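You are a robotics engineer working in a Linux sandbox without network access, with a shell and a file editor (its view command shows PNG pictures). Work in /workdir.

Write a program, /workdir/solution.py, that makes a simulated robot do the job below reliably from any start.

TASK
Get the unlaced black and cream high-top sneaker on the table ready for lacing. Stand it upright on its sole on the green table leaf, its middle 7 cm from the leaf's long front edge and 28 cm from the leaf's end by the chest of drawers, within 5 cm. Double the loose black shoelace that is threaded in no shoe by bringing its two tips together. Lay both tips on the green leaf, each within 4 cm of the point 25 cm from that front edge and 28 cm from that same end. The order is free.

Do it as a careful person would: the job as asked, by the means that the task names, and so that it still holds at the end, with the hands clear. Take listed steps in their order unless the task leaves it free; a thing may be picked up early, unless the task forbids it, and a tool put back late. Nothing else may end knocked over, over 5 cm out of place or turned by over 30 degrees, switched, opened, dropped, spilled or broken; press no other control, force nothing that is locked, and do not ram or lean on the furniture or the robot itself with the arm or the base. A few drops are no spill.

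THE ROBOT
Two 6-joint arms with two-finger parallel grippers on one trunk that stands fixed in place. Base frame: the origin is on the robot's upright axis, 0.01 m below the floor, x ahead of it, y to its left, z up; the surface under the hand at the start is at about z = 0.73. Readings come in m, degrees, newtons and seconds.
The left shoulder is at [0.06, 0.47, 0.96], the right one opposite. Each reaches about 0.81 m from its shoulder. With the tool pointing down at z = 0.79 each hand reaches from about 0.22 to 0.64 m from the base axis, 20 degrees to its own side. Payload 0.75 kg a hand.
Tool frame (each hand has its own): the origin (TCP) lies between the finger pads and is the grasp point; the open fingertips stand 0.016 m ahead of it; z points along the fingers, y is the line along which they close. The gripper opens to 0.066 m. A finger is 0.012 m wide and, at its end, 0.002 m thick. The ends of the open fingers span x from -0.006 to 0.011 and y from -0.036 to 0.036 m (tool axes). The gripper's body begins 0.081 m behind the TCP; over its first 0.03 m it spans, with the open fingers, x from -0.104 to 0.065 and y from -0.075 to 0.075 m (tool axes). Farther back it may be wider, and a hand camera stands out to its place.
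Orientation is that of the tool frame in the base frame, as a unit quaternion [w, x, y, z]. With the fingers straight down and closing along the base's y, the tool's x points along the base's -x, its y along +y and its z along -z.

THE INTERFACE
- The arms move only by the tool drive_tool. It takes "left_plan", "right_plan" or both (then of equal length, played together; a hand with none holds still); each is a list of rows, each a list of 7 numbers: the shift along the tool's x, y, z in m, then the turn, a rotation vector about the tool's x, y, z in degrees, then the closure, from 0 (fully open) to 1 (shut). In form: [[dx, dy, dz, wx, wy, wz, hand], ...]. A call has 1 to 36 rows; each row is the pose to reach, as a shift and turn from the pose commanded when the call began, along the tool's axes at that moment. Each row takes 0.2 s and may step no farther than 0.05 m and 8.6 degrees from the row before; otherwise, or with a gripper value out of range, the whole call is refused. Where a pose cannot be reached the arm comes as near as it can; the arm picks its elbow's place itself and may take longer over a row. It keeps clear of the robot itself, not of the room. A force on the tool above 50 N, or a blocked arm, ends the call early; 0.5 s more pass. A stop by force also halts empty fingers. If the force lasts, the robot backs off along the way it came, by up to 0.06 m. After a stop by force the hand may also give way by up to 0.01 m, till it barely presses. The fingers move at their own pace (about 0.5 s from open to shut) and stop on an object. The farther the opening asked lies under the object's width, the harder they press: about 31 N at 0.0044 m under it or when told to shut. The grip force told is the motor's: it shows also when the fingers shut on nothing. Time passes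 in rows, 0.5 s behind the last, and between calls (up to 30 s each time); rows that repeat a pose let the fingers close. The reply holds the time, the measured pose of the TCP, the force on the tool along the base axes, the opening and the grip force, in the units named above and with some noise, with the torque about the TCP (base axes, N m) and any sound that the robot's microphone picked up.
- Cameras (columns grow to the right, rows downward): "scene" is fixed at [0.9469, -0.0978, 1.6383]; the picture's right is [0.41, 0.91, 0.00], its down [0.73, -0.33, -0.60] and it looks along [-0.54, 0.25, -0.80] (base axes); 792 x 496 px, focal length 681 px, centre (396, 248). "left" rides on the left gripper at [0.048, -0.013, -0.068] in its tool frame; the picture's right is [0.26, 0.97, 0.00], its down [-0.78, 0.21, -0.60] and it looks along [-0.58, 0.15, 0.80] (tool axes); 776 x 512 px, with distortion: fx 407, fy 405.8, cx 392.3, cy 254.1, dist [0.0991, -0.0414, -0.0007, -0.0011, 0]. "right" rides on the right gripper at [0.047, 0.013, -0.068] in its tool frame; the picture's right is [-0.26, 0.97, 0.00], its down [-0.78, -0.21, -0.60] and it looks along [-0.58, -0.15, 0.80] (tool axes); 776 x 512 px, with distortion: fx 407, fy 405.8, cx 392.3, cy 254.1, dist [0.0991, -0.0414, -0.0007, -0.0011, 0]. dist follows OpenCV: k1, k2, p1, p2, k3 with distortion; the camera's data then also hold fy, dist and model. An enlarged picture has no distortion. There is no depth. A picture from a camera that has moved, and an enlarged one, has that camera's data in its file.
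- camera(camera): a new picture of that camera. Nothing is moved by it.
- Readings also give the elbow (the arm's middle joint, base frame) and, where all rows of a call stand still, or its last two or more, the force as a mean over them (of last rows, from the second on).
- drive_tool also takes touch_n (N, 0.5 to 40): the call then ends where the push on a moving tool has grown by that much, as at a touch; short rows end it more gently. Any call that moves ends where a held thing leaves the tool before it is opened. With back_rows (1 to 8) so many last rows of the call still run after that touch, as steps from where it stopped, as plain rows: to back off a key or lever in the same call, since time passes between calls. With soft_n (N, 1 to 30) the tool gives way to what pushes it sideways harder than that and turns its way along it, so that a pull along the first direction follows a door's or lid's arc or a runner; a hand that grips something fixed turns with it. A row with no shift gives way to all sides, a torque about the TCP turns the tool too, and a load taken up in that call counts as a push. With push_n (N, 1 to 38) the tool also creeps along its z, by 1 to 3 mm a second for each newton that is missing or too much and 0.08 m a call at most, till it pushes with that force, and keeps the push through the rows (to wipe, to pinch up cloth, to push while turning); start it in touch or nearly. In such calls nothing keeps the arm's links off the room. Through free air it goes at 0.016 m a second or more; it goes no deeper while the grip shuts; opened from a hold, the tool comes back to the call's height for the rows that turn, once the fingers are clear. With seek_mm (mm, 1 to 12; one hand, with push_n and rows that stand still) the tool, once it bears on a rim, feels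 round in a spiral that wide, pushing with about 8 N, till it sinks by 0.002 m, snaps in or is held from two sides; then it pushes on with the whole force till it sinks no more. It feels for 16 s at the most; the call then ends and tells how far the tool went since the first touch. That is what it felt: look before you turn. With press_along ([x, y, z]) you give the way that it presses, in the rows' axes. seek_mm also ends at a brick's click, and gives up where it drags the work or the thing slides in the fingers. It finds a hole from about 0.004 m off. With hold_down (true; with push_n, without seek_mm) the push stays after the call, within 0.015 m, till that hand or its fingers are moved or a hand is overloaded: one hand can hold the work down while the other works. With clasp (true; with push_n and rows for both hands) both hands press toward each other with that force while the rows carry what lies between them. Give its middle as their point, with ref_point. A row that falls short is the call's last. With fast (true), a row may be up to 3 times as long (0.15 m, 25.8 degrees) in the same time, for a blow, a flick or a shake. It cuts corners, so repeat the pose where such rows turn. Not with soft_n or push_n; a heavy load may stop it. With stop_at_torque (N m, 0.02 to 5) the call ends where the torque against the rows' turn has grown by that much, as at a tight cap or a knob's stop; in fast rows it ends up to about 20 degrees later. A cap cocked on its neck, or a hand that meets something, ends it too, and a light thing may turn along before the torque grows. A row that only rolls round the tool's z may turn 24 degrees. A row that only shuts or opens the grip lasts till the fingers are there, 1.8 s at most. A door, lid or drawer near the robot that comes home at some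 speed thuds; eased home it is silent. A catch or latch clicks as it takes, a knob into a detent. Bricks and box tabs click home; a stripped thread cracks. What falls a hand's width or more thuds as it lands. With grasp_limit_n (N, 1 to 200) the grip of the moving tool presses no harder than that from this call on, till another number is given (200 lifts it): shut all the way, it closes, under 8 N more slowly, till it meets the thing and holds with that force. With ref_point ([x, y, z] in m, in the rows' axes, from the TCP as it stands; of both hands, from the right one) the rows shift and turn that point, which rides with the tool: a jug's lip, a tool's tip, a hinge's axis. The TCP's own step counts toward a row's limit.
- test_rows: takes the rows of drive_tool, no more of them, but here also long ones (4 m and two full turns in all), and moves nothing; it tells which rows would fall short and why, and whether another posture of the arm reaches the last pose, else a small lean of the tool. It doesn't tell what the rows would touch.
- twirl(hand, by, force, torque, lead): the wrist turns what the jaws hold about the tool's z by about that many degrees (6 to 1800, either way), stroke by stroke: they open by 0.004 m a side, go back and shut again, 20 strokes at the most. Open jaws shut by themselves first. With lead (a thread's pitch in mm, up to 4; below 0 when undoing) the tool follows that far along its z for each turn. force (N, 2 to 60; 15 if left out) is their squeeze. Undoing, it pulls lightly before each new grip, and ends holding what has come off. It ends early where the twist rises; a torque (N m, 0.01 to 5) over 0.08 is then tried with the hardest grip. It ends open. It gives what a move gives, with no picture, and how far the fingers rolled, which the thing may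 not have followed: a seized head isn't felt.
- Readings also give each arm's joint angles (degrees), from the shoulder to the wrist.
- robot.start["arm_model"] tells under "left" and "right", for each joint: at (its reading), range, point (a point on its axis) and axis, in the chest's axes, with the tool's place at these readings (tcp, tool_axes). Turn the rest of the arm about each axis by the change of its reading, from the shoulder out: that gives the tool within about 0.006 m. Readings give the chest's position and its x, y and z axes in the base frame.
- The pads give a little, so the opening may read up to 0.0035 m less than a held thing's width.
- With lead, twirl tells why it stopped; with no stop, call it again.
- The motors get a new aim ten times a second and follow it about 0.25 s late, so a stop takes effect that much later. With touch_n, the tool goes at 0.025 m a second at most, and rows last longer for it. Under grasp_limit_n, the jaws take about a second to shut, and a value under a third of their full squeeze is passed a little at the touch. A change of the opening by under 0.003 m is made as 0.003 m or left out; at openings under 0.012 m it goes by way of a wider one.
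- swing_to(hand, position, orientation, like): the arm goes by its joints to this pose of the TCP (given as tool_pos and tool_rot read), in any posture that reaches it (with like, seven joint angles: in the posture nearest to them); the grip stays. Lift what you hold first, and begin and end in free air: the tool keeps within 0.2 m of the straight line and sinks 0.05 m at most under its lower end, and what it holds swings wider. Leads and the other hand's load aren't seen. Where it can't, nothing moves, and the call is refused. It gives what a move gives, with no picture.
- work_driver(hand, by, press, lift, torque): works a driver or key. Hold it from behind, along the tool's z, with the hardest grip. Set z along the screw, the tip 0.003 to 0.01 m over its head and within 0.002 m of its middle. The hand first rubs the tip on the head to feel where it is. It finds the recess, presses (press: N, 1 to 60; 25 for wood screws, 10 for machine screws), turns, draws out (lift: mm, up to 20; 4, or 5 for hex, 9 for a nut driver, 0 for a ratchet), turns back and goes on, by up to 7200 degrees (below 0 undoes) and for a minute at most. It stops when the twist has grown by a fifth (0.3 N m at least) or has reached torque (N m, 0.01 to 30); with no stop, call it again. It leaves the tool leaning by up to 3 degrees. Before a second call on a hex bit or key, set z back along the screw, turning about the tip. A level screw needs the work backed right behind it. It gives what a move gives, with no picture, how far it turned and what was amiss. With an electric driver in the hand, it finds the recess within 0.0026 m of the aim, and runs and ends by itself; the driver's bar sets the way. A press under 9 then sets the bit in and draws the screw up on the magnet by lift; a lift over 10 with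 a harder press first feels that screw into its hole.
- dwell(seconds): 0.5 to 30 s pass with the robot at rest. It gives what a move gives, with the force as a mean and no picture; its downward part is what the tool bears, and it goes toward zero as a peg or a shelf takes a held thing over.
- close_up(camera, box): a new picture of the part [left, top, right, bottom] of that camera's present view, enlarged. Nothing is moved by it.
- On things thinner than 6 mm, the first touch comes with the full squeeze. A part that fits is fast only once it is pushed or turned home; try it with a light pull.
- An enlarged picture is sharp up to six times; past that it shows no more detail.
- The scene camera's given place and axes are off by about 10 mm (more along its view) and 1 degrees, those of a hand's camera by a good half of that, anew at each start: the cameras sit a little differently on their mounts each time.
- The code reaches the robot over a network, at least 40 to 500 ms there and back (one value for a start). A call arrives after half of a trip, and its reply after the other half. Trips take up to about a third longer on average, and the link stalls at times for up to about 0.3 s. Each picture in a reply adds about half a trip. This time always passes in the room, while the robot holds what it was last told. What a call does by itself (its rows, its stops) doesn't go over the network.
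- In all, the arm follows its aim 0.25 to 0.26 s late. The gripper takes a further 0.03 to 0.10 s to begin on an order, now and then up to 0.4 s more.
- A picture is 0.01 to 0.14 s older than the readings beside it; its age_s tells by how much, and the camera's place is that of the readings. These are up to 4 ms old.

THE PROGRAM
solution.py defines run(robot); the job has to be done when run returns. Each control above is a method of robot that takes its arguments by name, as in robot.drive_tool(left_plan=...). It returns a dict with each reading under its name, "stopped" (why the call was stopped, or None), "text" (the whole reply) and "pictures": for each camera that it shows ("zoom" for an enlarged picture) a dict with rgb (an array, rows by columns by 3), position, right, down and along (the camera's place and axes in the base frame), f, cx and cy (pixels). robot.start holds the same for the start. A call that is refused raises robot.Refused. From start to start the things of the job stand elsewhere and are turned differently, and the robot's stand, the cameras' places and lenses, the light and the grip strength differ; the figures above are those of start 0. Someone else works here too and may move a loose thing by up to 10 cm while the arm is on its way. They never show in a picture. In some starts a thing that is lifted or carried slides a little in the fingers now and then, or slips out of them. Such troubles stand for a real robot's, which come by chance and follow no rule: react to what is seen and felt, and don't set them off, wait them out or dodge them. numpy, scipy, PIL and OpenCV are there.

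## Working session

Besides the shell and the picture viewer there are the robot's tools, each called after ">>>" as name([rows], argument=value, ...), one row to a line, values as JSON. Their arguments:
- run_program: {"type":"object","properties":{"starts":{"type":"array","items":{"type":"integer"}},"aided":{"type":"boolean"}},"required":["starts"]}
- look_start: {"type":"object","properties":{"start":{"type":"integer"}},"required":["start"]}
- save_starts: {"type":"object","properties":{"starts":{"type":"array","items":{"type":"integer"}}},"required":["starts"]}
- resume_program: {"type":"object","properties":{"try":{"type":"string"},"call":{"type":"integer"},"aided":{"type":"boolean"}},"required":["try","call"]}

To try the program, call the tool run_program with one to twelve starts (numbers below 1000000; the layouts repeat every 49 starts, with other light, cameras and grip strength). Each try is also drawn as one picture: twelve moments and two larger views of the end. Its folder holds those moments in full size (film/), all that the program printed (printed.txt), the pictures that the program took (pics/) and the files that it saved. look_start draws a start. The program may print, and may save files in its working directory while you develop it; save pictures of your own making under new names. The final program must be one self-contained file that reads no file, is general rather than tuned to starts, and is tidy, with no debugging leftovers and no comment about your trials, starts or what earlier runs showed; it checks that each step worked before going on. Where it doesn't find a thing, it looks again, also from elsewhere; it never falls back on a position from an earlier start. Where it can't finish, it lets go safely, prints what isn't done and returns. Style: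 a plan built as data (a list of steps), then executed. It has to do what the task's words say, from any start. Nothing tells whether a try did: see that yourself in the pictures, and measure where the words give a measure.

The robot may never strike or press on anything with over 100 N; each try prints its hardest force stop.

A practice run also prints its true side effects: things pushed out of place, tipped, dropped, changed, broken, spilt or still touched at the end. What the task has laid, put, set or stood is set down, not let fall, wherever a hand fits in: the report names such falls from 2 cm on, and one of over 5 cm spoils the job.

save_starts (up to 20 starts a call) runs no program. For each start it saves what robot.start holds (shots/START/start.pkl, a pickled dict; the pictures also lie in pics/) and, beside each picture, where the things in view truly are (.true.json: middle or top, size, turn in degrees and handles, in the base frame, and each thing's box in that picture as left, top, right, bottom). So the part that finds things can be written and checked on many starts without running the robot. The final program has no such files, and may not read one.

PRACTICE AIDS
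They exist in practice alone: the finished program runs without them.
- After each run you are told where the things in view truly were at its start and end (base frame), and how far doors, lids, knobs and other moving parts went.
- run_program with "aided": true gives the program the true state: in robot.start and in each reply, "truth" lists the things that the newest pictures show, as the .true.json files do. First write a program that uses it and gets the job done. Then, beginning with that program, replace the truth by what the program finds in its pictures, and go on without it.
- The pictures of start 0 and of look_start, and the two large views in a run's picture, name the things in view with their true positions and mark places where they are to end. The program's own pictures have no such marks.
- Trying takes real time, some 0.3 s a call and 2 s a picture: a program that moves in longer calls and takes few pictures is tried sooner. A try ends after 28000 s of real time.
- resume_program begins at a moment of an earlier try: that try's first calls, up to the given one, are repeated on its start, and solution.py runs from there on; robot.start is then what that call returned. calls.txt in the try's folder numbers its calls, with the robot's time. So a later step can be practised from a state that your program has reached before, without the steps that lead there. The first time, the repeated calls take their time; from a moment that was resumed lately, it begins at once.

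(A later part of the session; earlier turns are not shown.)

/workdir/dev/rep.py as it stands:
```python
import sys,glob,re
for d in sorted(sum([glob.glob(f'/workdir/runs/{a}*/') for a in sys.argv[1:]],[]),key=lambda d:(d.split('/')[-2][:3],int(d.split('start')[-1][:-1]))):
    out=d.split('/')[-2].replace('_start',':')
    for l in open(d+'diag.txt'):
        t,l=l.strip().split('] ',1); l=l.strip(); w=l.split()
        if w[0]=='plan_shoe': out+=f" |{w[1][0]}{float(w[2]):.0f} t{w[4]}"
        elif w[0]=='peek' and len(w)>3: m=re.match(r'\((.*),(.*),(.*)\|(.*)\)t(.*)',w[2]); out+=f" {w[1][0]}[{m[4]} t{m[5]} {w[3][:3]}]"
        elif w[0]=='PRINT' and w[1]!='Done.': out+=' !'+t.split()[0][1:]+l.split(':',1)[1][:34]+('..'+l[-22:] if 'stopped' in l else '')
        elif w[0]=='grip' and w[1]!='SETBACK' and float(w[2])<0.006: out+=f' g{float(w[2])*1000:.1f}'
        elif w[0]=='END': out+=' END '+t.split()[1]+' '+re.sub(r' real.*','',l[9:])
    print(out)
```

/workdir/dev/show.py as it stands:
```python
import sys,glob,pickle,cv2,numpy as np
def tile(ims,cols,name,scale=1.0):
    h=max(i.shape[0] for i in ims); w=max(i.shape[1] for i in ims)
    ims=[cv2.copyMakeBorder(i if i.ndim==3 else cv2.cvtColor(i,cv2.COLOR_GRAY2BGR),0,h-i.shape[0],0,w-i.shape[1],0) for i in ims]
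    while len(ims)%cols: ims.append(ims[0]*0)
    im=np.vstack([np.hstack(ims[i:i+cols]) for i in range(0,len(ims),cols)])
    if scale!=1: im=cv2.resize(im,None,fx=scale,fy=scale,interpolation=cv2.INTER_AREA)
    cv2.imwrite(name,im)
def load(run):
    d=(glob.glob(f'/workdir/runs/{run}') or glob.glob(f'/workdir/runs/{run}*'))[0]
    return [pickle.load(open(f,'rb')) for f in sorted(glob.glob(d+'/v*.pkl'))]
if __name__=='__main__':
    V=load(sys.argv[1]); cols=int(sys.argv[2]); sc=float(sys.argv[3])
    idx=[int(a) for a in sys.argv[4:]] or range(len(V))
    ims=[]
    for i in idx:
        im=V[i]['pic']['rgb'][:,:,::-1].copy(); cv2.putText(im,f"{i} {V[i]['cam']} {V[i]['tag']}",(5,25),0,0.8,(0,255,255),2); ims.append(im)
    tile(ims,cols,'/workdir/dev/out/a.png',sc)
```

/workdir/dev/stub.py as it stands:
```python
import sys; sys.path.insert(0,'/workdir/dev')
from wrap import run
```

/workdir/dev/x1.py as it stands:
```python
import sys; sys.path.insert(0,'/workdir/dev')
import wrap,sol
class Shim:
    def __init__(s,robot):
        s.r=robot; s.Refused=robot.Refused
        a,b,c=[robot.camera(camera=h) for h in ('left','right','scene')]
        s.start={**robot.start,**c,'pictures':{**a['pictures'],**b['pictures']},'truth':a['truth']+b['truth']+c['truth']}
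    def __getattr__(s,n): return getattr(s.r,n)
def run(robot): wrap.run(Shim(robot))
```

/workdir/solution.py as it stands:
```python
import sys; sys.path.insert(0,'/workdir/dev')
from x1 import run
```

View /workdir/runs/043_start112740/film.png

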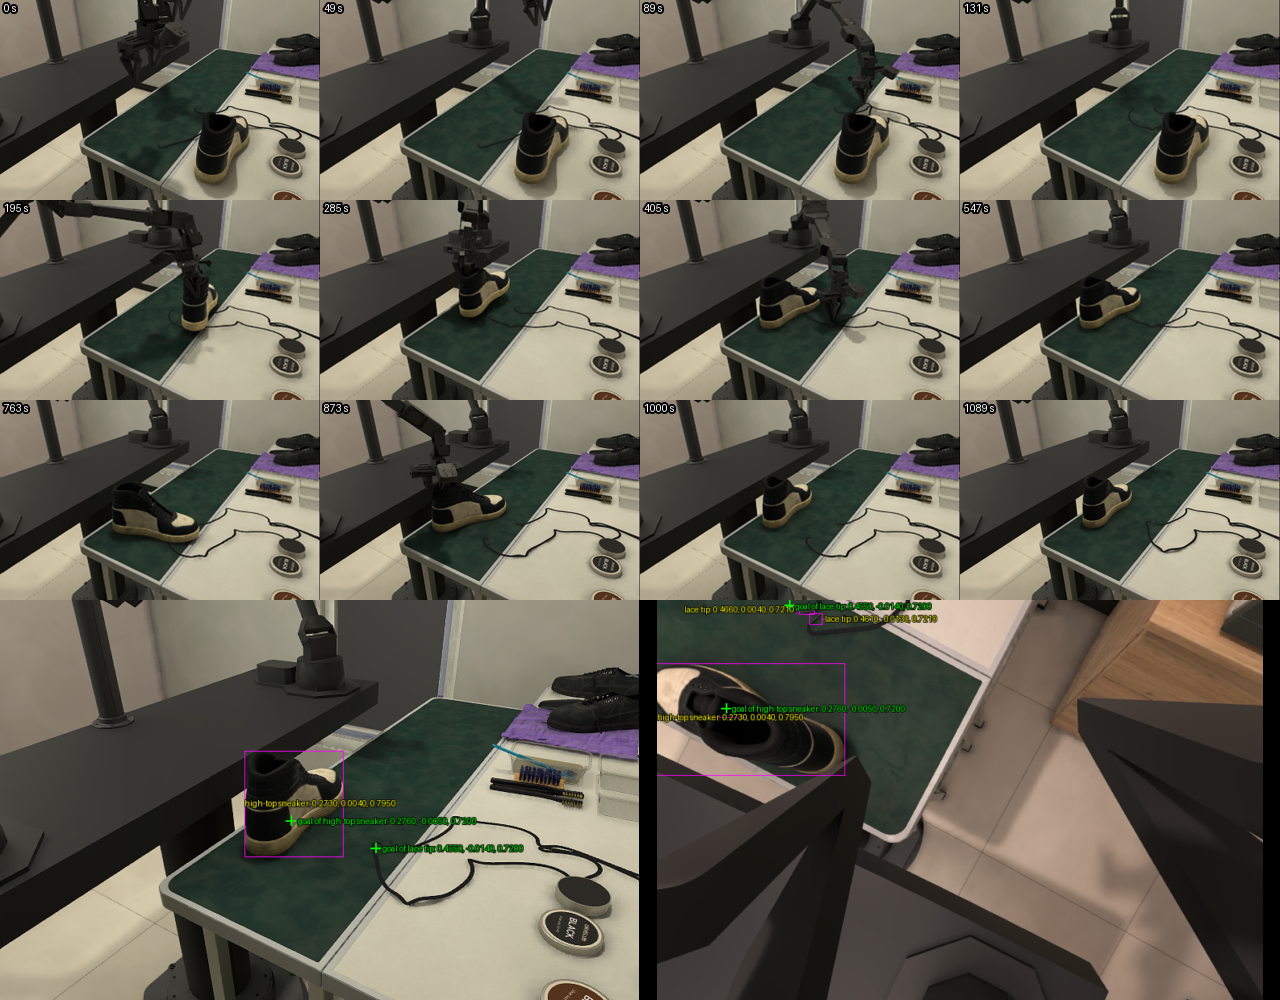

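```bash
cd /workdir; cp dev/stub.py solution.py; cp -r src dev/src_v7; python3 -c "print([n%49 for n in (107828,112740,127440,122528,102927,132330,137231,142132,147033,151934,156836,161738)])"
```

```text
[28, 40, 40, 28, 27, 30, 31, 32, 33, 34, 36, 38]
```

>>> run_program(starts=[107828,112740,127440,122528,102927,132330,137231,142132,147033,151934,156836,161738], aided=true)

```text
start 107828: the program ran to its end; ended at 520 s after 301 calls; force stops 0; side effects: none; picture: runs/045_start107828/film.png
truly, at the start (base frame, m): high-top sneaker middle [0.561, -0.023, 0.796], turned 108.0 degrees; table front leaf top [0.294, 0.339, 0.72], turned -85.0 degrees; lace tip middle [0.405, 0.226, 0.722], turned -45.0 degrees; lace tip middle [0.496, -0.179, 0.722], turned 10.0 degrees; left-foot high-top tongue middle [0.559, -0.019, 0.809], turned to -0.6 degrees (shut -14.0, open 5.0); brass wire brush middle [0.571, 0.385, 0.734], turned 16.0 degrees; shoelace middle [0.63, 0.147, 0.729]; brass wire brush middle [0.577, 0.367, 0.725], turned 13.0 degrees; steel wire brush middle [0.572, 0.401, 0.725], turned 15.0 degrees; scrubbing brush middle [0.567, 0.427, 0.738], turned 14.0 degrees; toothbrush middle [0.54, 0.472, 0.759], turned 15.0 degrees; plastic tub middle [0.561, 0.512, 0.743], turned -81.0 degrees; shoe wax tin middle [0.725, 0.081, 0.729], turned -75.0 degrees
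truly, at the end (base frame, m): high-top sneaker middle [0.247, 0.011, 0.796], turned 100.0 degrees; table front leaf top [0.294, 0.339, 0.72], turned -85.0 degrees; lace tip middle [0.44, 0.05, 0.722], turned -23.0 degrees; lace tip middle [0.435, 0.034, 0.722], turned 82.0 degrees
truly, parts that move: left-foot high-top tongue turns from -14 (shut) to 5 (open) degrees: -0.6 at the start, -1.9 to -0.6 on the way, -1.9 at the end; small spray bottle trigger turns from 0 (shut) to 20 (open) degrees: -0 at the start, -0 to -0 on the way, -0 at the end
Done.

start 112740: the program ran to its end; ended at 527 s after 261 calls; force stops 0; side effects: none; picture: runs/045_start112740/film.png
truly, at the start (base frame, m): high-top sneaker middle [0.589, -0.099, 0.795], turned 88.0 degrees; table front leaf top [0.372, 0.313, 0.72], turned -93.0 degrees; lace tip middle [0.441, 0.093, 0.721], turned 25.0 degrees; lace tip middle [0.409, -0.165, 0.721], turned 130.0 degrees; left-foot high-top tongue middle [0.59, -0.095, 0.808], turned to -0.6 degrees (shut -14.0, open 5.0); shoelace middle [0.645, 0.063, 0.728]; tin lid middle [0.753, -0.087, 0.725], turned -93.0 degrees; tin lid middle [0.77, -0.225, 0.734], turned -113.0 degrees
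truly, at the end (base frame, m): high-top sneaker middle [0.292, -0.009, 0.795], turned 76.0 degrees; table front leaf top [0.372, 0.313, 0.72], turned -93.0 degrees; lace tip middle [0.445, 0.009, 0.721], turned 144.0 degrees; lace tip middle [0.452, -0.013, 0.721], turned 150.0 degrees
truly, parts that move: left-foot high-top tongue turns from -14 (shut) to 5 (open) degrees: -0.6 at the start, -2.1 to -0.6 on the way, -1.9 at the end
Done.

start 127440: the program ran to its end; ended at 613 s after 308 calls; force stops 0; side effects: none; picture: runs/045_start127440/film.png
truly, at the start (base frame, m): high-top sneaker middle [0.589, -0.099, 0.795], turned 88.0 degrees; table front leaf top [0.372, 0.313, 0.72], turned -93.0 degrees; lace tip middle [0.441, 0.093, 0.721], turned 24.0 degrees; lace tip middle [0.408, -0.166, 0.721], turned 132.0 degrees; left-foot high-top tongue middle [0.59, -0.095, 0.808], turned to -0.6 degrees (shut -14.0, open 5.0); shoelace middle [0.645, 0.063, 0.728]
truly, at the end (base frame, m): high-top sneaker middle [0.298, 0.029, 0.795], turned 92.0 degrees; table front leaf top [0.372, 0.313, 0.72], turned -93.0 degrees; lace tip middle [0.451, -0.004, 0.721], turned 155.0 degrees; lace tip middle [0.454, -0.021, 0.721], turned 153.0 degrees
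truly, parts that move: left-foot high-top tongue turns from -14 (shut) to 5 (open) degrees: -0.6 at the start, -3.4 to -0.6 on the way, -3.4 at the end
stand the sneaker at its place: it slid in the fingers
Done.

start 122528: the program ran to its end; ended at 1488 s after 654 calls; force stops 0; side effects: none; picture: runs/045_start122528/film.png
truly, at the start (base frame, m): high-top sneaker middle [0.561, -0.023, 0.796], turned 108.0 degrees; table front leaf top [0.294, 0.339, 0.72], turned -85.0 degrees; lace tip middle [0.409, 0.231, 0.722], turned -31.0 degrees; lace tip middle [0.496, -0.179, 0.722], turned 11.0 degrees; left-foot high-top tongue middle [0.559, -0.019, 0.809], turned to -0.6 degrees (shut -14.0, open 5.0); shoelace middle [0.63, 0.147, 0.729]; tin lid middle [0.729, -0.002, 0.726], turned -85.0 degrees; tin lid middle [0.766, -0.136, 0.735], turned -105.0 degrees; shoe wax tin middle [0.766, -0.136, 0.729], turned -105.0 degrees
truly, at the end (base frame, m): high-top sneaker middle [0.248, 0.005, 0.796], turned -87.0 degrees; lace tip middle [0.423, 0.043, 0.722], turned -37.0 degrees; lace tip middle [0.407, 0.027, 0.722], turned 115.0 degrees
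truly, parts that move: left-foot high-top tongue turns from -14 (shut) to 5 (open) degrees: -0.6 at the start, -3.6 to -0.6 on the way, -3.6 at the end; small spray bottle trigger turns from 0 (shut) to 20 (open) degrees: -0 at the start, -0 to -0 on the way, -0 at the end; shoe dryer door turns from 0 (shut) to 110 (open) degrees: 0 at the start, 0 to 0 on the way, 0 at the end
stand the sneaker at its place: it slid in the fingers
Done.

start 102927: the program ran to its end; ended at 560 s after 274 calls; force stops 0; side effects: none; picture: runs/045_start102927/film.png
truly, at the start (base frame, m): high-top sneaker middle [0.54, -0.025, 0.799], turned -74.0 degrees; table front leaf top [0.351, 0.378, 0.723], turned -93.0 degrees; lace tip middle [0.422, -0.173, 0.725], turned -68.0 degrees; left-foot high-top tongue middle [0.541, -0.029, 0.812], turned to -0.6 degrees (shut -14.0, open 5.0); brass wire brush middle [0.632, 0.384, 0.737], turned 8.0 degrees; brass wire brush middle [0.635, 0.365, 0.728], turned 5.0 degrees; scrubbing brush middle [0.633, 0.426, 0.741], turned 6.0 degrees; steel wire brush middle [0.635, 0.4, 0.728], turned 7.0 degrees; toothbrush middle [0.613, 0.474, 0.762], turned 7.0 degrees; shoelace middle [0.625, 0.126, 0.734]; plastic tub middle [0.64, 0.511, 0.746], turned -89.0 degrees; shoe wax tin middle [0.741, 0.061, 0.732], turned -83.0 degrees; plastic tub middle [0.818, 0.397, 0.746], turned -88.0 degrees
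truly, at the end (base frame, m): high-top sneaker middle [0.258, 0.068, 0.799], turned 88.0 degrees; table front leaf top [0.351, 0.378, 0.723], turned -93.0 degrees; lace tip middle [0.429, 0.074, 0.725], turned -64.0 degrees; lace tip middle [0.434, 0.047, 0.725], turned -160.0 degrees; left-foot high-top tongue middle [0.258, 0.071, 0.811], turned to -1.9 degrees (shut -14.0, open 5.0)
truly, parts that move: left-foot high-top tongue turns from -14 (shut) to 5 (open) degrees: -0.6 at the start, -1.9 to -0.6 on the way, -1.9 at the end
Done.

start 132330: the program ran to its end; ended at 544 s after 247 calls; force stops 1, the hardest at 54 N; side effects: none; picture: runs/045_start132330/film.png
truly, at the start (base frame, m): high-top sneaker middle [0.494, -0.038, 0.804], turned -149.0 degrees; table front leaf top [0.336, 0.321, 0.728], turned -90.0 degrees; lace tip middle [0.404, 0.153, 0.729], turned -57.0 degrees; lace tip middle [0.359, -0.158, 0.729], turned -67.0 degrees; left-foot high-top tongue middle [0.491, -0.04, 0.817], turned to -0.6 degrees (shut -14.0, open 5.0); shoelace middle [0.625, 0.068, 0.73]; brass wire brush middle [0.621, 0.324, 0.732], turned 8.0 degrees; brass wire brush middle [0.617, 0.342, 0.741], turned 11.0 degrees; steel wire brush middle [0.619, 0.359, 0.732], turned 10.0 degrees; scrubbing brush middle [0.616, 0.385, 0.745], turned 9.0 degrees; toothbrush middle [0.593, 0.432, 0.767], turned 10.0 degrees; shoe wax tin middle [0.743, 0.026, 0.736], turned -80.0 degrees
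truly, at the end (base frame, m): high-top sneaker middle [0.267, -0.007, 0.804], turned -89.0 degrees; table front leaf top [0.336, 0.321, 0.728], turned -90.0 degrees; lace tip middle [0.43, 0.02, 0.729], turned -39.0 degrees; lace tip middle [0.441, 0.003, 0.729], turned -139.0 degrees
truly, parts that move: left-foot high-top tongue turns from -14 (shut) to 5 (open) degrees: -0.6 at the start, -10.1 to -0.6 on the way, -4.1 at the end
lay the other tip beside it: the right hand was stopped: sto
Done.

start 137231: the program ran to its end; ended at 399 s after 220 calls; force stops 0; side effects: none; picture: runs/045_start137231/film.png
truly, at the start (base frame, m): high-top sneaker middle [0.577, -0.118, 0.8], turned -4.0 degrees; table front leaf top [0.386, 0.275, 0.724], turned -94.0 degrees; lace tip middle [0.469, 0.071, 0.726], turned -132.0 degrees; lace tip middle [0.389, -0.155, 0.726], turned -18.0 degrees; left-foot high-top tongue middle [0.58, -0.118, 0.813], turned to -0.6 degrees (shut -14.0, open 5.0); shoelace middle [0.646, 0.041, 0.726]; tin lid middle [0.771, -0.273, 0.739], turned -114.0 degrees; shoe wax tin middle [0.771, -0.273, 0.733], turned -114.0 degrees
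truly, at the end (base frame, m): high-top sneaker middle [0.287, -0.038, 0.8], turned 82.0 degrees; table front leaf top [0.386, 0.275, 0.724], turned -94.0 degrees; lace tip middle [0.453, -0.051, 0.726], turned -117.0 degrees; lace tip middle [0.463, -0.062, 0.726], turned 98.0 degrees
truly, parts that move: left-foot high-top tongue turns from -14 (shut) to 5 (open) degrees: -0.6 at the start, -1.8 to -0.6 on the way, -1.8 at the end
Done.

start 142132: the program ran to its end; ended at 566 s after 292 calls; force stops 0; side effects: none; picture: runs/045_start142132/film.png
truly, at the start (base frame, m): high-top sneaker middle [0.536, 0.059, 0.791], turned -116.0 degrees; table front leaf top [0.342, 0.394, 0.715], turned -88.0 degrees; lace tip middle [0.499, 0.319, 0.716], turned 87.0 degrees; lace tip middle [0.483, -0.181, 0.716], turned 69.0 degrees; left-foot high-top tongue middle [0.534, 0.056, 0.804], turned to -0.6 degrees (shut -14.0, open 5.0); shoelace middle [0.653, 0.126, 0.716]; brass wire brush middle [0.626, 0.404, 0.719], turned 10.0 degrees; brass wire brush middle [0.622, 0.422, 0.728], turned 12.0 degrees; steel wire brush middle [0.624, 0.438, 0.719], turned 11.0 degrees; scrubbing brush middle [0.62, 0.464, 0.732], turned 11.0 degrees; toothbrush middle [0.596, 0.51, 0.754], turned 11.0 degrees
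truly, at the end (base frame, m): high-top sneaker middle [0.268, 0.08, 0.791], turned 97.0 degrees; table front leaf top [0.342, 0.394, 0.715], turned -88.0 degrees; lace tip middle [0.452, 0.089, 0.716], turned -144.0 degrees; lace tip middle [0.463, 0.071, 0.716], turned 41.0 degrees; left-foot high-top tongue middle [0.267, 0.082, 0.802], turned to -2.3 degrees (shut -14.0, open 5.0)
truly, parts that move: left-foot high-top tongue turns from -14 (shut) to 5 (open) degrees: -0.6 at the start, -2.3 to -0.6 on the way, -2.3 at the end; shoe dryer door turns from 0 (shut) to 110 (open) degrees: 0 at the start, 0 to 0 on the way, 0 at the end
Done.

start 147033: the program ran to its end; ended at 1075 s after 553 calls; force stops 0; side effects: none; picture: runs/045_start147033/film.png
truly, at the start (base frame, m): high-top sneaker middle [0.566, -0.038, 0.799], turned -29.0 degrees; table front leaf top [0.364, 0.323, 0.723], turned -87.0 degrees; lace tip middle [0.461, 0.254, 0.725], turned 59.0 degrees; lace tip middle [0.425, -0.238, 0.725], turned -70.0 degrees; left-foot high-top tongue middle [0.569, -0.04, 0.812], turned to -0.6 degrees (shut -14.0, open 5.0); shoelace middle [0.429, 0.043, 0.725]; brass wire brush middle [0.643, 0.356, 0.737], turned 13.0 degrees; brass wire brush middle [0.648, 0.338, 0.728], turned 11.0 degrees; scrubbing brush middle [0.641, 0.399, 0.741], turned 12.0 degrees; steel wire brush middle [0.645, 0.373, 0.728], turned 12.0 degrees; toothbrush middle [0.616, 0.445, 0.762], turned 12.0 degrees
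truly, at the end (base frame, m): high-top sneaker middle [0.314, 0.005, 0.801], turned -75.0 degrees; table front leaf top [0.364, 0.323, 0.723], turned -87.0 degrees; lace tip middle [0.468, -0.007, 0.725], turned 52.0 degrees; lace tip middle [0.323, -0.128, 0.725], turned -37.0 degrees
truly, parts that move: left-foot high-top tongue turns from -14 (shut) to 5 (open) degrees: -0.6 at the start, -5.5 to -0.6 on the way, -2.5 at the end
lay the other tip beside it: the aglet is not between the fi
lay the other tip beside it: the aglet is not between the fi
lay the other tip beside it: the aglet is not between the fi
Not done: lay the other tip beside it; see that both tips li

start 151934: the program ran to its end; ended at 344 s after 165 calls; force stops 0; side effects: none; picture: runs/045_start151934/film.png
truly, at the start (base frame, m): high-top sneaker middle [0.509, -0.151, 0.8], turned 44.0 degrees; table front leaf top [0.363, 0.283, 0.724], turned -96.0 degrees; lace tip middle [0.46, 0.056, 0.726], turned 46.0 degrees; lace tip middle [0.359, -0.284, 0.726], turned 96.0 degrees; left-foot high-top tongue middle [0.511, -0.148, 0.813], turned to -0.6 degrees (shut -14.0, open 5.0); tin lid middle [0.735, -0.274, 0.739], turned -116.0 degrees; shoe wax tin middle [0.735, -0.274, 0.733], turned -116.0 degrees; tin lid middle [0.724, -0.135, 0.73], turned -96.0 degrees; shoelace middle [0.638, -0.027, 0.726]; shoe wax tin middle [0.737, -0.053, 0.733], turned -86.0 degrees; shoe dryer door middle [0.591, -0.743, 0.892], turned to 0.0 degrees (shut 0.0, open 110.0); brush pot middle [0.857, -0.201, 0.775], turned -96.0 degrees
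truly, at the end (base frame, m): high-top sneaker middle [0.253, -0.025, 0.8], turned 84.0 degrees; lace tip middle [0.432, -0.036, 0.726], turned 138.0 degrees; lace tip middle [0.421, -0.049, 0.726], turned 52.0 degrees
truly, parts that move: left-foot high-top tongue turns from -14 (shut) to 5 (open) degrees: -0.6 at the start, -1.2 to -0.6 on the way, -1.2 at the end; shoe dryer door turns from 0 (shut) to 110 (open) degrees: 0 at the start, 0 to 0 on the way, 0 at the end
Done.

start 156836: the program ran to its end; ended at 439 s after 240 calls; force stops 0; side effects: none; picture: runs/045_start156836/film.png
truly, at the start (base frame, m): high-top sneaker middle [0.539, -0.033, 0.791], turned -152.0 degrees; table front leaf top [0.381, 0.331, 0.715], turned -93.0 degrees; lace tip middle [0.451, 0.218, 0.716], turned -51.0 degrees; lace tip middle [0.383, -0.261, 0.716], turned -124.0 degrees; left-foot high-top tongue middle [0.535, -0.035, 0.804], turned to -0.6 degrees (shut -14.0, open 5.0); shoelace middle [0.663, 0.047, 0.716]; brass wire brush middle [0.665, 0.317, 0.719], turned 5.0 degrees; brass wire brush middle [0.663, 0.336, 0.728], turned 8.0 degrees; steel wire brush middle [0.666, 0.352, 0.719], turned 7.0 degrees; scrubbing brush middle [0.664, 0.378, 0.732], turned 6.0 degrees; toothbrush middle [0.644, 0.426, 0.754], turned 7.0 degrees
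truly, at the end (base frame, m): high-top sneaker middle [0.284, 0.021, 0.791], turned -101.0 degrees; table front leaf top [0.381, 0.331, 0.715], turned -93.0 degrees; lace tip middle [0.464, 0.016, 0.716], turned -44.0 degrees; lace tip middle [0.46, 0.002, 0.716], turned 165.0 degrees
truly, parts that move: left-foot high-top tongue turns from -14 (shut) to 5 (open) degrees: -0.6 at the start, -1.1 to 0.3 on the way, -0.8 at the end
lay the other tip beside it: the aglet is not between the fi
Done.

start 161738: the program ran to its end; ended at 508 s after 256 calls; force stops 0; side effects: high-top sneaker was let fall 2 cm into its place; picture: runs/045_start161738/film.png
truly, at the start (base frame, m): high-top sneaker middle [0.592, -0.107, 0.796], turned 84.0 degrees; table front leaf top [0.358, 0.306, 0.72], turned -92.0 degrees; lace tip middle [0.42, 0.208, 0.721], turned -77.0 degrees; lace tip middle [0.439, -0.265, 0.721], turned -133.0 degrees; shoelace middle [0.429, -0.007, 0.722]; left-foot high-top tongue middle [0.592, -0.104, 0.809], turned to -0.6 degrees (shut -14.0, open 5.0)
truly, at the end (base frame, m): high-top sneaker middle [0.28, -0.002, 0.796], turned 83.0 degrees; table front leaf top [0.358, 0.306, 0.72], turned -92.0 degrees; lace tip middle [0.446, -0.009, 0.724], turned -80.0 degrees; lace tip middle [0.45, -0.028, 0.725], turned 52.0 degrees
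truly, parts that move: left-foot high-top tongue turns from -14 (shut) to 5 (open) degrees: -0.6 at the start, -3.2 to -0.6 on the way, -3.2 at the end
stand the sneaker at its place: the right hand was stopped: 
Done.
```

```bash
cd /workdir/dev; export OMP_NUM_THREADS=1; python3 rep.py 045 | sed 's/[pfc]\[[^]]*\] //g' | cut -c1-260; cat d.sh; grep -v find_shoe ../runs/045_start147033/diag.txt | cut -c1-180
```

```text
045:102927 g0.0 |l6 t19 |r3 t8 g1.3 g1.6 END 559s (73,283,76|91)t0 tips (244,298,2|-61) (250,271,2|-157)
045:107828 g0.0 |r8 t19 |l3 t24 g1.8 g1.8 g1.4 END 519s (75,275,76|95)t0 tips (270,297,2|-28) (264,281,2|77)
045:112740 g0.0 |r7 t13 |l4 t19 g1.6 g1.6 END 526s (87,272,75|79)t0 tips (239,298,1|147) (247,276,1|153)
045:122528 g0.9 |r8 t19 |l3 t13 !120 it slid in the fingers |r5 t8 |l3 t8 g1.7 g0.0 g1.7 g1.4 g1.7 g1.7 END 1487s (75,269,76|-92)t0 tips (253,291,2|-42) (235,277,2|110)
045:127440 g1.0 |r7 t13 |l3 t19 !135 it slid in the fingers g1.9 g1.6 g1.9 END 613s (91,310,75|95)t0 tips (245,285,1|158) (249,268,1|156)
045:132330 |r10 t30 |l0 t8 g1.7 !174 the right hand was stopped: stopp.. the force on the tool g1.7 END 543s (81,270,76|-89)t0 tips (244,296,1|-39) (255,279,1|-139)
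045:137231 |r2 t19 |r0 t8 g1.5 g1.5 END 399s (73,278,76|86)t0 tips (240,277,2|-113) (250,267,2|102)
045:142132 |l8 t13 |r2 t8 g1.8 g1.8 g1.8 END 565s (65,286,76|95)t0 tips (249,289,1|-146) (260,270,1|39)
045:147033 |l8 t18 |r3 t24 g1.8 g0.0 g0.0 !254 the aglet is not between the fing g0.0 !281 the aglet is not between the fing g0.0 !307 the aglet is not between the fing g1.5 g1.8 g1.8 g1.5 !547 lay the other tip beside it; see  END 1074s (83,283,78|-78)t1 tips
045:151934 |r0 t8 g1.9 g1.5 END 343s (73,280,76|90)t0 tips (252,287,2|144) (242,273,2|58)
045:156836 |r18 t48 |l0 t8 g1.9 g0.0 !171 the aglet is not between the fing g1.9 END 439s (69,283,76|-98)t0 tips (249,287,1|-41) (246,273,1|168)
045:161738 |r4 t24 |r0 t8 !92 the right hand was stopped: stopp..): the held thing left g1.7 g2.1 g1.5 END 507s (83,287,76|85)t0 tips (249,286,4|-78) (254,267,5|54)
#!/bin/bash
# d.sh RUN from to
awk -v a=$2 -v b=$3 '{n=substr($1,2)+0; if(n>=a&&n<=b) print}' /workdir/runs/$1/diag.txt | grep -v "find_shoe\|carried\|touch (" | sed 's/,0|/|/g; s/ [0-9]*s p/ p/' | cut -c1-${4:-200}
[14 30s p4] stock shoe (335,226,0|-31) true (333,226,76|-32)t0 leads (244,525,0|53)1.1 (184,35,0|-72)1.0 true (243,524,2|56)t1 (182,34,2|-73)t1
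[14 30s p4] plan_shoe left 7.6 (228,287,124|-122) 18 -> (121,219,124|-134) 18
[25 58s p6] grip left 0.027 (224,282,126|-119) [-4.  3.  7.]
[25 58s p6]    peek pinch (331,230,76|-32)t0 o27.0
[27 62s p6] flex -4 [-12.  14. -11.] 32.0
[27 62s p6]    peek flex (320,208,103|-42)t6 o22.2
[42 76s p6] flex 8 [ 16. -22.   8.] 38.0
[42 76s p6]    peek flex (197,127,88|-53)t6 o21.9
[56 101s p10] stock shoe (196,118,0|-62) true (193,120,79|-64)t0 leads (243,525,0|56)1.0 true (243,524,2|56)t1 (174,34,2|-73)t0
[56 101s p10] plan_shoe right 2.9 (124,179,123|115) 24 -> (25,365,123|92) 24
[67 122s p12] grip right 0.0135 (123,182,122|114) [-1. -2.  6.]
[67 122s p12]    peek pinch (191,121,79|-61)t0 o13.5
[83 144s p12] carried (24,364,148|91) 0.012
[83 144s p12]    peek carried (74,295,93|-77)t10 o12.0
[92 153s p12] touch (25,367,117|92) aim (25,365,122|92) [-2. -4. 10.]
[106 179s p16] stock shoe (81,282,0|-77) true (82,283,78|-78)t1 leads (243,525,0|58)1.1 true (243,524,2|56)t1 (85,149,2|-39)t0
[106 179s p16] plan_tip left 0.9 (244,525,16|-122) 0 -> (249,291,17|86) 12
[108 190s p17]   tips (242,521,0|58)0.78/25 true (243,524,2|56)t1 (85,149,2|-39)t0
[108 190s p17] plan_tip left 0.4 (243,522,16|-122) 0 -> (250,294,16|171) 18
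[117 201s p17] touch (245,521,16|-122) aim (243,522,16|-122) [-15.   9.  17.]
[118 203s p17] grip left 0.0018 (246,520,16|-122) [-7.  4. 14.]
[132 220s p17] carried (250,294,34|171) 0.0018
[137 224s p17] touch (252,292,18|172) aim (250,294,16|171) [ 14. -11.  11.]
[142 232s p18]   tips (265,289,0|-31)0.90/24 true (265,291,2|-31)t1 (85,149,2|-39)t0
[142 232s p18] sorted goal (250,289,0|-10) laid (265,289,0|-31) leads
[152 253s p22] stock shoe (81,283,0|-77) true (83,283,78|-78)t1 leads (266,291,0|-27)1.2 true (265,291,2|-31)t1 (85,149,2|-39)t0
[161 273s p26] stock shoe (82,283,0|-77) true (83,283,78|-78)t1 leads (264,292,0|-28)1.6 true (265,291,2|-31)t1 (85,149,2|-39)t0
[189 352s p34] stock shoe (82,282,0|-77) true (83,283,78|-78)t1 leads (265,292,0|-28)3.2 (199,308,0|-111)0.4 true (265,291,2|-31)t1 (85,149,2|-39)t0
[189 352s p34] plan_tip left 3.6 (203,313,18|72) 25 -> (254,285,16|173) 18
[195 382s p35]   tips (264,292,0|-34)0.76/48 true (265,291,2|-31)t1 (85,149,2|-39)t0
[197 385s p36]   tips (265,292,0|-28)0.72/50 true (265,291,2|-31)t1 (85,149,2|-39)t0
[197 385s p36] plan_tip left 22.3 (156,367,15|166) 33 -> (274,199,17|145) 42
[200 392s p37]   tips (266,290,0|-33)0.86/19 true (265,291,2|-31)t1 (85,149,2|-39)t0
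[200 392s p37] plan_tip left 21.7 (155,366,15|152) 25 -> (274,199,17|145) 42
[208 404s p37] touch (155,366,18|152) aim (155,366,15|152) [-12.  14.  14.]
[209 406s p37] grip left 0.0 (156,364,17|152) [-16.  16.   9.]
[222 424s p37] carried (275,199,34|145) 0.0
[227 429s p37] touch (276,198,19|146) aim (274,199,17|145) [ 7. -7.  7.]
[240 455s p41] stock shoe (82,283,0|-77) true (83,283,78|-78)t1 leads (296,308,0|11)1.0 true (292,307,2|15)t1 (85,149,2|-39)t0
[240 455s p41] plan_tip left 2.5 (290,308,18|176) 24 -> (257,284,17|136) 18
[244 474s p42]   tips (290,304,0|17)0.72/13 true (292,307,2|15)t1 (85,149,2|-39)t0
[244 474s p42] plan_tip left 2.8 (287,306,17|-176) 17 -> (254,284,17|151) 18
[253 487s p42] touch (288,303,21|-176) aim (287,306,17|-176) [-12.  11.  10.]
[254 489s p42] grip left 0.0 (291,305,21|-176) [-7.  6.  8.]
[254 489s p42] PRINT lay the other tip beside it: the aglet is not between the fingers
[267 514s p46] stock shoe (81,283,0|-77) true (83,283,78|-78)t1 leads (295,307,0|11)1.2 true (292,306,2|14)t1 (85,149,2|-39)t0
[267 514s p46] plan_tip left 2.8 (287,306,17|-176) 17 -> (254,284,17|151) 18
[271 532s p47]   tips (293,305,0|16)0.81/20 true (292,306,2|14)t1 (85,149,2|-39)t0
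[271 532s p47] plan_tip left 2.8 (290,306,17|-177) 17 -> (257,292,17|148) 18
[280 546s p47] touch (292,302,21|-177) aim (290,306,17|-177) [ 4. -7. 11.]
[281 548s p47] grip left 0.0 (293,302,21|-177) [-16.  17.  10.]
[281 548s p47] PRINT lay the other tip beside it: the aglet is not between the fingers
[294 573s p51] stock shoe (82,283,0|-77) true (83,283,78|-78)t1 leads (296,308,0|9)0.8 (208,287,0|-72)0.2 (226,242,0|114)0.2 true (292,307,2|15)t1 (85,149,2|-39)t0
[294 573s p51] plan_tip left 2.8 (290,306,17|-177) 17 -> (257,292,17|148) 18
[298 592s p52]   tips (293,306,0|15)0.77/20 true (292,307,2|15)t1 (85,149,2|-39)t0
[298 592s p52] plan_tip left 3.0 (290,307,17|-178) 17 -> (253,288,17|141) 18
[306 604s p52] touch (291,304,21|-178) aim (290,307,17|-178) [-19.  17.   7.]
[307 606s p52] grip left 0.0 (294,304,21|-177) [-4.  3.  5.]
[307 606s p52] PRINT lay the other tip beside it: the aglet is not between the fingers
[320 631s p56] stock shoe (82,282,0|-77) true (83,283,78|-78)t1 leads (283,303,0|17)1.1 true (293,305,2|13)t1 (85,149,2|-39)t0
[320 631s p56] plan_tip left 3.0 (290,307,17|-178) 17 -> (253,288,17|141) 18
[324 650s p57]   tips (296,304,0|10)0.68/13 true (293,305,2|13)t1 (85,149,2|-39)t0
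[324 650s p57] plan_tip left 2.9 (290,304,18|175) 24 -> (253,284,17|134) 18
[334 665s p57] touch (291,303,19|176) aim (290,304,18|175) [-4. -0. 10.]
[335 667s p57] grip left 0.0015 (295,303,20|176) [-3.  3.  8.]
[349 683s p57] carried (253,285,36|134) 0.0015
[354 688s p57] touch (257,280,21|134) aim (253,284,17|134) [-1.  2.  7.]
[359 695s p58]   tips (272,331,0|50)0.89/38 true (271,333,2|52)t2 (85,149,2|-39)t0
[359 695s p58] sorted goal (254,280,0|-47) laid (254,280,0|-47) leads (272,331,0|50)
[369 718s p62] stock shoe (81,283,0|-77) true (83,283,78|-78)t1 leads (273,334,0|52)1.6 (292,210,0|-95)0.6 true (271,333,2|52)t2 (85,149,2|-39)t0
[369 718s p62] plan_tip left 3.7 (271,333,16|-130) 7 -> (250,252,15|-68) 30
[373 734s p63]   tips (272,332,0|52)0.75/16 true (271,333,2|52)t2 (85,149,2|-39)t0
[373 734s p63] plan_tip left 4.5 (271,334,16|-128) 7 -> (250,251,15|-59) 30
[382 748s p63] touch (272,333,18|-128) aim (271,334,16|-128) [-22.  20.  10.]
[383 750s p63] grip left 0.0018 (273,333,17|-128) [-2. -0.  8.]
[397 767s p63] carried (250,251,33|-59) 0.0018
[402 772s p63] touch (250,249,17|-60) aim (250,251,15|-59) [ 17. -16.   4.]
[407 781s p64]   tips (273,268,0|36)0.74/50 true (273,270,2|34)t2 (85,149,2|-39)t0
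[407 781s p64] sorted goal (266,284,0|133) laid leads (273,268,0|36) (292,210,0|-95)
[416 800s p68] stock shoe (82,283,0|-77) true (83,283,78|-78)t1 leads (273,269,0|30)1.2 (207,186,0|101)0.2 true (273,270,2|34)t2 (85,149,2|-39)t0
[416 800s p68] plan_tip right 6.0 (268,264,18|-144) 24 -> (233,248,17|-152) 12
[419 814s p69]   tips (274,270,0|33)0.72/14 true (273,270,2|34)t2 (85,149,2|-39)t0
[419 814s p69] plan_tip right 6.5 (270,266,18|-132) 24 -> (232,246,17|-148) 12
[428 828s p69] touch (272,269,20|-132) aim (270,266,18|-132) [ 2. -1. 12.]
[429 830s p69] grip right 0.0018 (264,276,20|-131) [-0.  2.  9.]
[443 844s p69] carried (234,247,38|-148) 0.0018
[448 849s p69] touch (235,248,20|-148) aim (232,246,17|-148) [15. 14. 13.]
[453 856s p70]   tips (235,259,0|41)0.78/31 true (234,257,2|43)t3 (85,149,2|-40)t0
[453 856s p70] sorted goal (250,271,0|48) laid (235,259,0|41) leads (207,186,0|101)
[463 878s p74] stock shoe (81,283,0|-77) true (83,283,78|-78)t1 leads (236,258,0|42)1.5 true (234,257,2|43)t3 (85,149,2|-40)t0
[463 878s p74] plan_tip right 3.1 (209,179,16|101) 8 -> (253,262,16|97) 18
[467 895s p75]   tips  true (234,257,2|43)t3 (85,149,2|-40)t0
[469 898s p76]   tips  true (234,257,2|43)t3 (85,149,2|-40)t0
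[478 917s p80] stock shoe (81,283,0|-77) true (83,283,78|-78)t1 leads (235,257,0|42)1.6 true (234,257,2|43)t3 (85,149,2|-40)t0
[501 984s p88] stock shoe (82,282,0|-77) true (83,283,78|-78)t1 leads (234,255,0|44)3.6 true (234,257,2|43)t3 (85,149,2|-40)t0
[501 984s p88] plan_tip right 0.4 (177,123,17|-40) 8 -> (276,113,16|-40) 0
[503 999s p89]   tips  true (234,257,2|43)t3 (85,149,2|-40)t0
[503 999s p89] plan_tip right 0.5 (176,122,17|-48) 8 -> (277,114,16|-48) 0
[512 1012s p89] touch (177,123,19|-47) aim (176,122,17|-48) [-16. -16.  18.]
[513 1013s p89] grip right 0.0015 (176,122,18|-48) [-16. -16.  19.]
[527 1028s p89] carried (277,114,34|-48) 0.0015
[532 1033s p89] touch (279,116,18|-47) aim (277,114,16|-48) [-16. -10.  11.]
[546 1065s p93] stock shoe (81,283,0|-77) true (83,283,78|-78)t1 leads (237,262,0|51)1.7 true (237,263,2|49)t4 (85,149,2|-40)t0
[547 1074s p93] PRINT Not done: lay the other tip beside it; see that both tips lie there
[548 1074s p94] END shoe (83,283,78|-78)t1 tips (237,263,2|49) real 1721 cpu 159
```

View /workdir/runs/045_start147033/film.png

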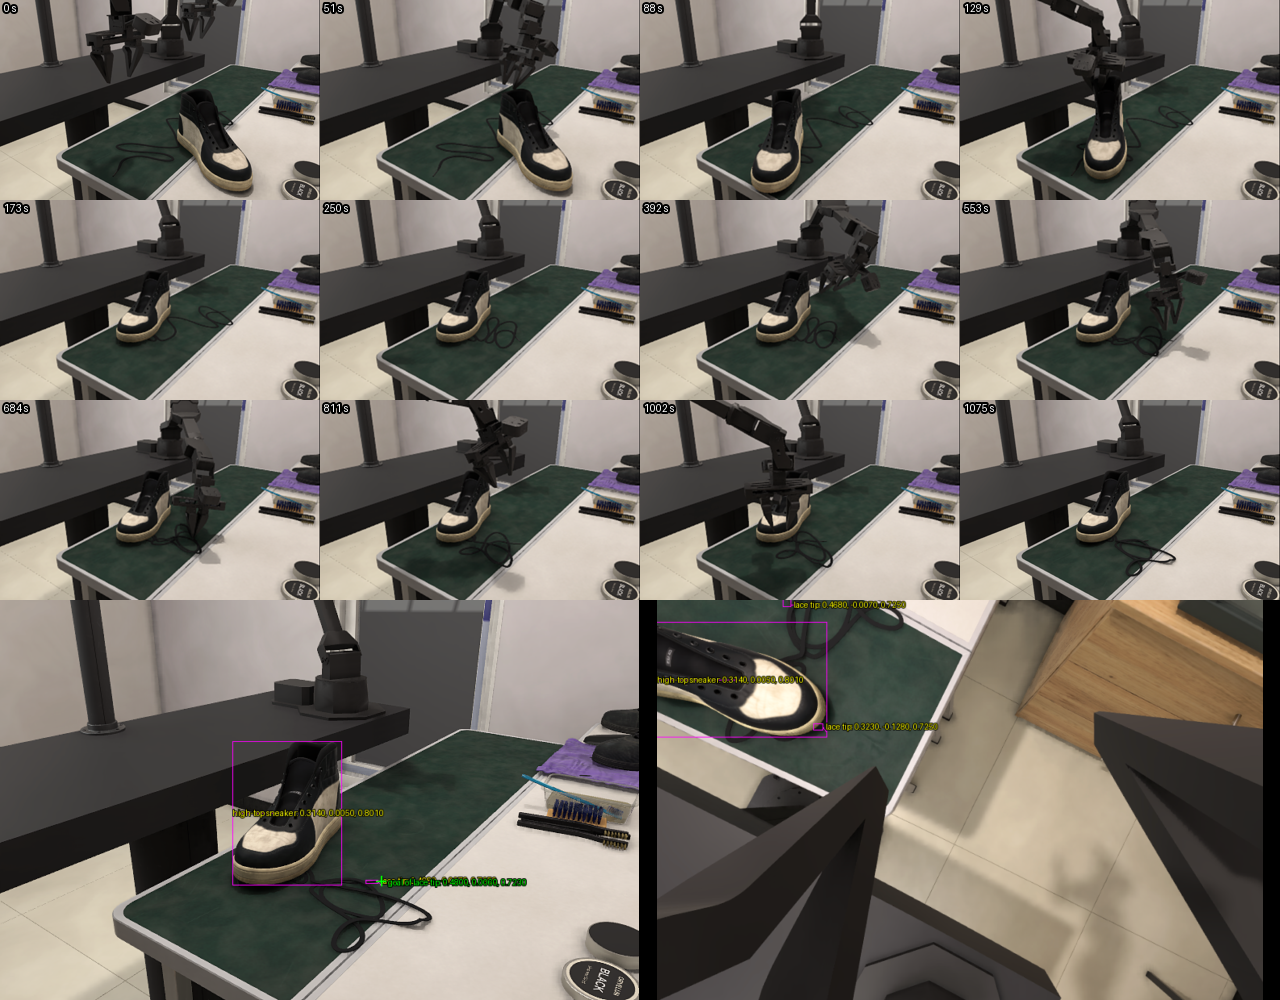

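```bash
cd /workdir/dev; export OMP_NUM_THREADS=1; cat v1.py; python3 v1.py 045_start147033 3 0.6 23 24 25 26 29 33; ./d.sh 045_start122528 0 700 150 | grep -v "plan_tip\|peek pinch"
```

```text
import sys,pickle,cv2,numpy as np
from wrap import unpack
from show import tile
run=sys.argv[1]; cols=int(sys.argv[2]); sc=float(sys.argv[3]); want=[int(a) for a in sys.argv[4:]]
log=pickle.load(open(f'/workdir/runs/{run}/log.pkl','rb')); n=0; ims=[]
for i,(name,kw,r) in enumerate(log):
    if name=='camera':
        n+=1
        if n in want or not want:
            im=unpack(r)['pictures'][kw['camera']]['rgb'][:,:,::-1].copy(); cv2.putText(im,f"p{n} c{i} {kw['camera']}",(5,25),0,0.8,(0,255,255),2); ims.append(im)
tile(ims,cols,'/workdir/dev/out/a.png',sc)
[14 p4] stock shoe (383,212|103) true (384,214,76|103)t0 leads (300,62|6)1.1 (253,479|-38)0.8 true (255,480,2|-36)t5 (306,64,2|6)t3
[18 p5]   tips  true (255,480,2|-36)t5 (306,64,2|6)t3
[26 p5] grip left 0.0009 (303,205,21|170) [-9. 15.  7.]
[59 p9] stock shoe (383,212|103) true (384,214,76|103)t0 leads (255,477|-40)1.3 (252,318|43)1.3 true (255,480,2|-36)t5 (254,319,2|43)t2
[59 p9] plan_shoe right 8.1 (420,92,126|-165) 19 -> (291,270,126|-145) 19
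[71 p11] grip right 0.0226 (426,93,127|-164) [-26. -16.   2.]
[72 p11] flex 2 [14. 10. -2.] 25.0
[72 p11]    peek flex (395,207,97|100)t3 o22.0
[87 p11] flex 8 [18. 21.  6.] 33.0
[87 p11]    peek flex (232,373,81|121)t5 o21.5
[102 p15] stock shoe (243,373|99) true (243,372,79|99)t0 leads  true 
[102 p15] plan_shoe left 3.3 (222,298,122|-91) 13 -> (49,210,122|-100) 13
[113 p17] grip left 0.0096 (217,299,120|-91) [ 10. -11.  10.]
[120 p17] carry SETBACK it slid in the fingers
[120 p17] PRINT stand the sneaker at its place: it slid in the fingers
[137 p21] stock shoe (210,338|95) true (209,336,79|96)t1 leads (255,478|-33)0.6 true (255,479,2|-37)t5
[137 p21] plan_shoe right 5.3 (221,213,124|6) 8 -> (162,261,124|14) 8
[150 p23] grip right 0.0217 (217,211,123|3) [-12. -17.   4.]
[152 p23] flex -2 [ -9. -13. -10.] 46.0
[152 p23]    peek flex (208,337,106|96)t3 o21.7
[165 p23] flex 3 [4. 6. 0.] 50.0
[165 p23]    peek flex (129,380,82|104)t4 o21.5
[181 p27] stock shoe (131,384|103) true (132,383,76|103)t0 leads (240,318|3)1.3 (254,480|-36)1.1 true (255,479,2|-37)t5 (242,317,2|-1)t2
[181 p27] plan_shoe left 3.3 (160,262,124|-168) 8 -> (72,405,124|-1) 8
[192 p29] grip left 0.0194 (161,265,125|-168) [ 5. -7.  9.]
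[229 p33] stock shoe (70,271|-91) true (75,269,76|-92)t0 leads (255,479|-38)1.6 (240,317|-0)1.0 true (255,479,2|-37)t5 (242,317,2|-1)t2
[233 p34]   tips (253,483|-38)0.89/47 true (255,479,2|-37)t5
[243 p34] grip left 0.0017 (261,489,17|143) [-17.  18.  19.]
[268 p35]   tips (251,295|-50)0.81/44 true (254,291,3|-50)t6 (242,317,2|3)t2
[268 p35] sorted goal (250,289|-47) laid (251,295|-50) leads (240,317|-0)
[278 p39] stock shoe (70,271|-91) true (75,269,76|-92)t0 leads (251,292|-50)1.0 (218,329|-70)0.6 true (254,291,3|-50)t6 (242,317,2|3)t2
[282 p40]   tips (251,295|-53)0.84/48 true (254,291,3|-50)t6 (242,317,2|3)t2
[284 p41]   tips (252,295|-52)0.80/50 true (254,291,3|-50)t6 (242,317,2|3)t2
[286 p42]   tips (250,295|-53)0.75/18 true (254,291,3|-50)t6 (242,317,2|3)t2
[288 p43]   tips (251,291|-50)0.70/49 true (254,291,3|-50)t6 (242,317,2|3)t2
[298 p47] stock shoe (70,270|-92) true (75,269,76|-92)t0 leads (251,293|-50)1.2 (219,327|-69)0.6 true (254,291,3|-50)t6 (242,317,2|3)t2
[302 p48]   tips (251,292|-48)0.83/16 true (254,291,3|-50)t6 (242,317,2|3)t2
[304 p49]   tips (251,292|-48)0.71/46 true (254,291,3|-50)t6 (242,317,2|3)t2
[333 p57] stock shoe (70,271|-92) true (75,269,76|-92)t0 leads (251,292|-53)2.5 (218,328|-70)0.6 (293,368|94)0.4 (294,445|-96)0.3 true (254,291,3|-50)
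[339 p58]   tips (251,293|-49)0.85/19 true (254,291,3|-50)t6 (242,317,2|3)t2
[341 p59]   tips (251,292|-51)0.65/47 true (254,291,3|-50)t6 (242,317,2|3)t2
[344 p60]   tips  true (254,291,3|-50)t6 (242,317,2|3)t2
[346 p61]   tips (239,319|-0)0.25/50 true (254,291,3|-50)t6 (242,317,2|3)t2
[348 p62]   tips (252,294|-50)0.82/49 true (254,291,3|-50)t6 (242,317,2|3)t2
[350 p63]   tips (251,295|-51)0.66/50 true (254,291,3|-50)t6 (242,317,2|3)t2
[353 p64]   tips (250,294|-46)0.62/38 (242,319|5)0.23/15 true (254,291,3|-50)t6 (242,317,2|3)t2
[356 p65]   tips (252,293|-51)0.84/49 true (254,291,3|-50)t6 (242,317,2|3)t2
[358 p66]   tips (251,295|-51)0.77/50 true (254,291,3|-50)t6 (242,317,2|3)t2
[363 p67]   tips (251,288|-50)0.86/12 true (254,291,3|-50)t6 (242,317,2|3)t2
[374 p67] grip right 0.0 (215,360,18|-95) [-15. -20.   9.]
[407 p71] stock shoe (70,271|-92) true (75,269,76|-92)t0 leads (321,96|64)1.4 (268,290|-87)0.8 true (291,278,2|-3)t5 (325,100,2|65)t2
[411 p72]   tips (322,98|60)0.67/28 true (291,278,2|-3)t5 (325,100,2|65)t2
[422 p72] grip right 0.0017 (322,99,17|61) [-18. -12.  12.]
[447 p73]   tips (268,276|-175)0.35/50 true (291,275,2|-7)t4 (269,279,6|-175)t8
[447 p73] sorted goal (258,276|-168) laid (268,276|-175) leads (268,290|-87)
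[457 p77] stock shoe (70,272|-92) true (75,269,76|-92)t0 leads (293,306|-97)0.2 true (291,275,2|-7)t4 (269,279,6|-175)t8
[459 p78]   tips (266,283|-180)0.35/17 true (291,275,2|-7)t4 (269,279,6|-175)t8
[461 p79]   tips (267,282|-174)0.34/22 true (291,275,2|-7)t4 (269,279,6|-175)t8
[463 p80]   tips (268,283|-173)0.85/14 true (291,275,2|-7)t4 (269,279,6|-175)t8
[465 p81]   tips (269,282|-173)0.75/18 true (291,275,2|-7)t4 (269,279,6|-175)t8
[474 p85] stock shoe (70,270|-92) true (75,269,76|-92)t0 leads  true (291,275,2|-7)t4 (269,279,6|-175)t8
[497 p93] stock shoe (70,270|-92) true (75,269,76|-92)t0 leads (293,305|-86)0.3 true (291,275,2|-7)t4 (269,279,6|-175)t8
[501 p94]   tips (267,283|-173)0.83/9 true (291,275,2|-7)t4 (269,279,6|-175)t8
[503 p95]   tips (267,282|-175)0.68/16 true (291,275,2|-7)t4 (269,279,6|-175)t8
[505 p96]   tips  true (291,275,2|-7)t4 (269,279,6|-175)t8
[514 p96] grip left 0.0014 (321,339,16|-160) [ 5. -4.  8.]
[546 p100] stock shoe (70,271|-91) true (75,269,76|-92)t0 leads (260,380|-4)1.8 (290,278|111)1.4 (218,327|-85)0.2 true (263,381,2|-2)t4 (291,281,2|114
[550 p101]   tips (262,383|-1)0.88/50 true (263,381,2|-2)t4 (291,281,2|114)t3
[560 p101] grip left 0.0017 (264,382,16|179) [-11.  12.  15.]
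[585 p102]   tips (250,294|-42)0.86/46 (290,281|112)0.74/35 true (253,291,2|-42)t4 (291,281,2|113)t3
[585 p102] sorted goal (250,292|-34) laid (250,294|-42) leads (290,281|112) (290,278|111) (218,327|-85)
[595 p106] stock shoe (70,270|-92) true (75,269,76|-92)t0 leads (250,291|-40)1.0 (290,278|113)0.8 true (253,291,2|-42)t4 (291,281,2|113)t3
[599 p107]   tips (250,295|-42)0.89/9 (290,282|112)0.70/13 true (253,291,2|-42)t4 (291,281,2|113)t3
[609 p107] grip left 0.0017 (295,280,17|112) [ 8. -8.  9.]
[633 p108]   tips (233,279|108)0.85/44 (250,294|-43)0.69/34 true (253,291,2|-42)t4 (235,277,2|110)t3
[633 p108] sorted goal (254,276|175) laid (250,294|-43) (233,279|108) leads (250,291|-40)
[643 p112] stock shoe (70,270|-91) true (75,269,76|-92)t0 leads (233,277|110)2.3 (294,368|98)0.2 true (253,291,2|-42)t4 (235,277,2|110)t3
[644 p112] PRINT Done.
[645 p113] END shoe (75,269,76|-92)t0 tips (253,291,2|-42) (235,277,2|110) real 2260 cpu 178
```

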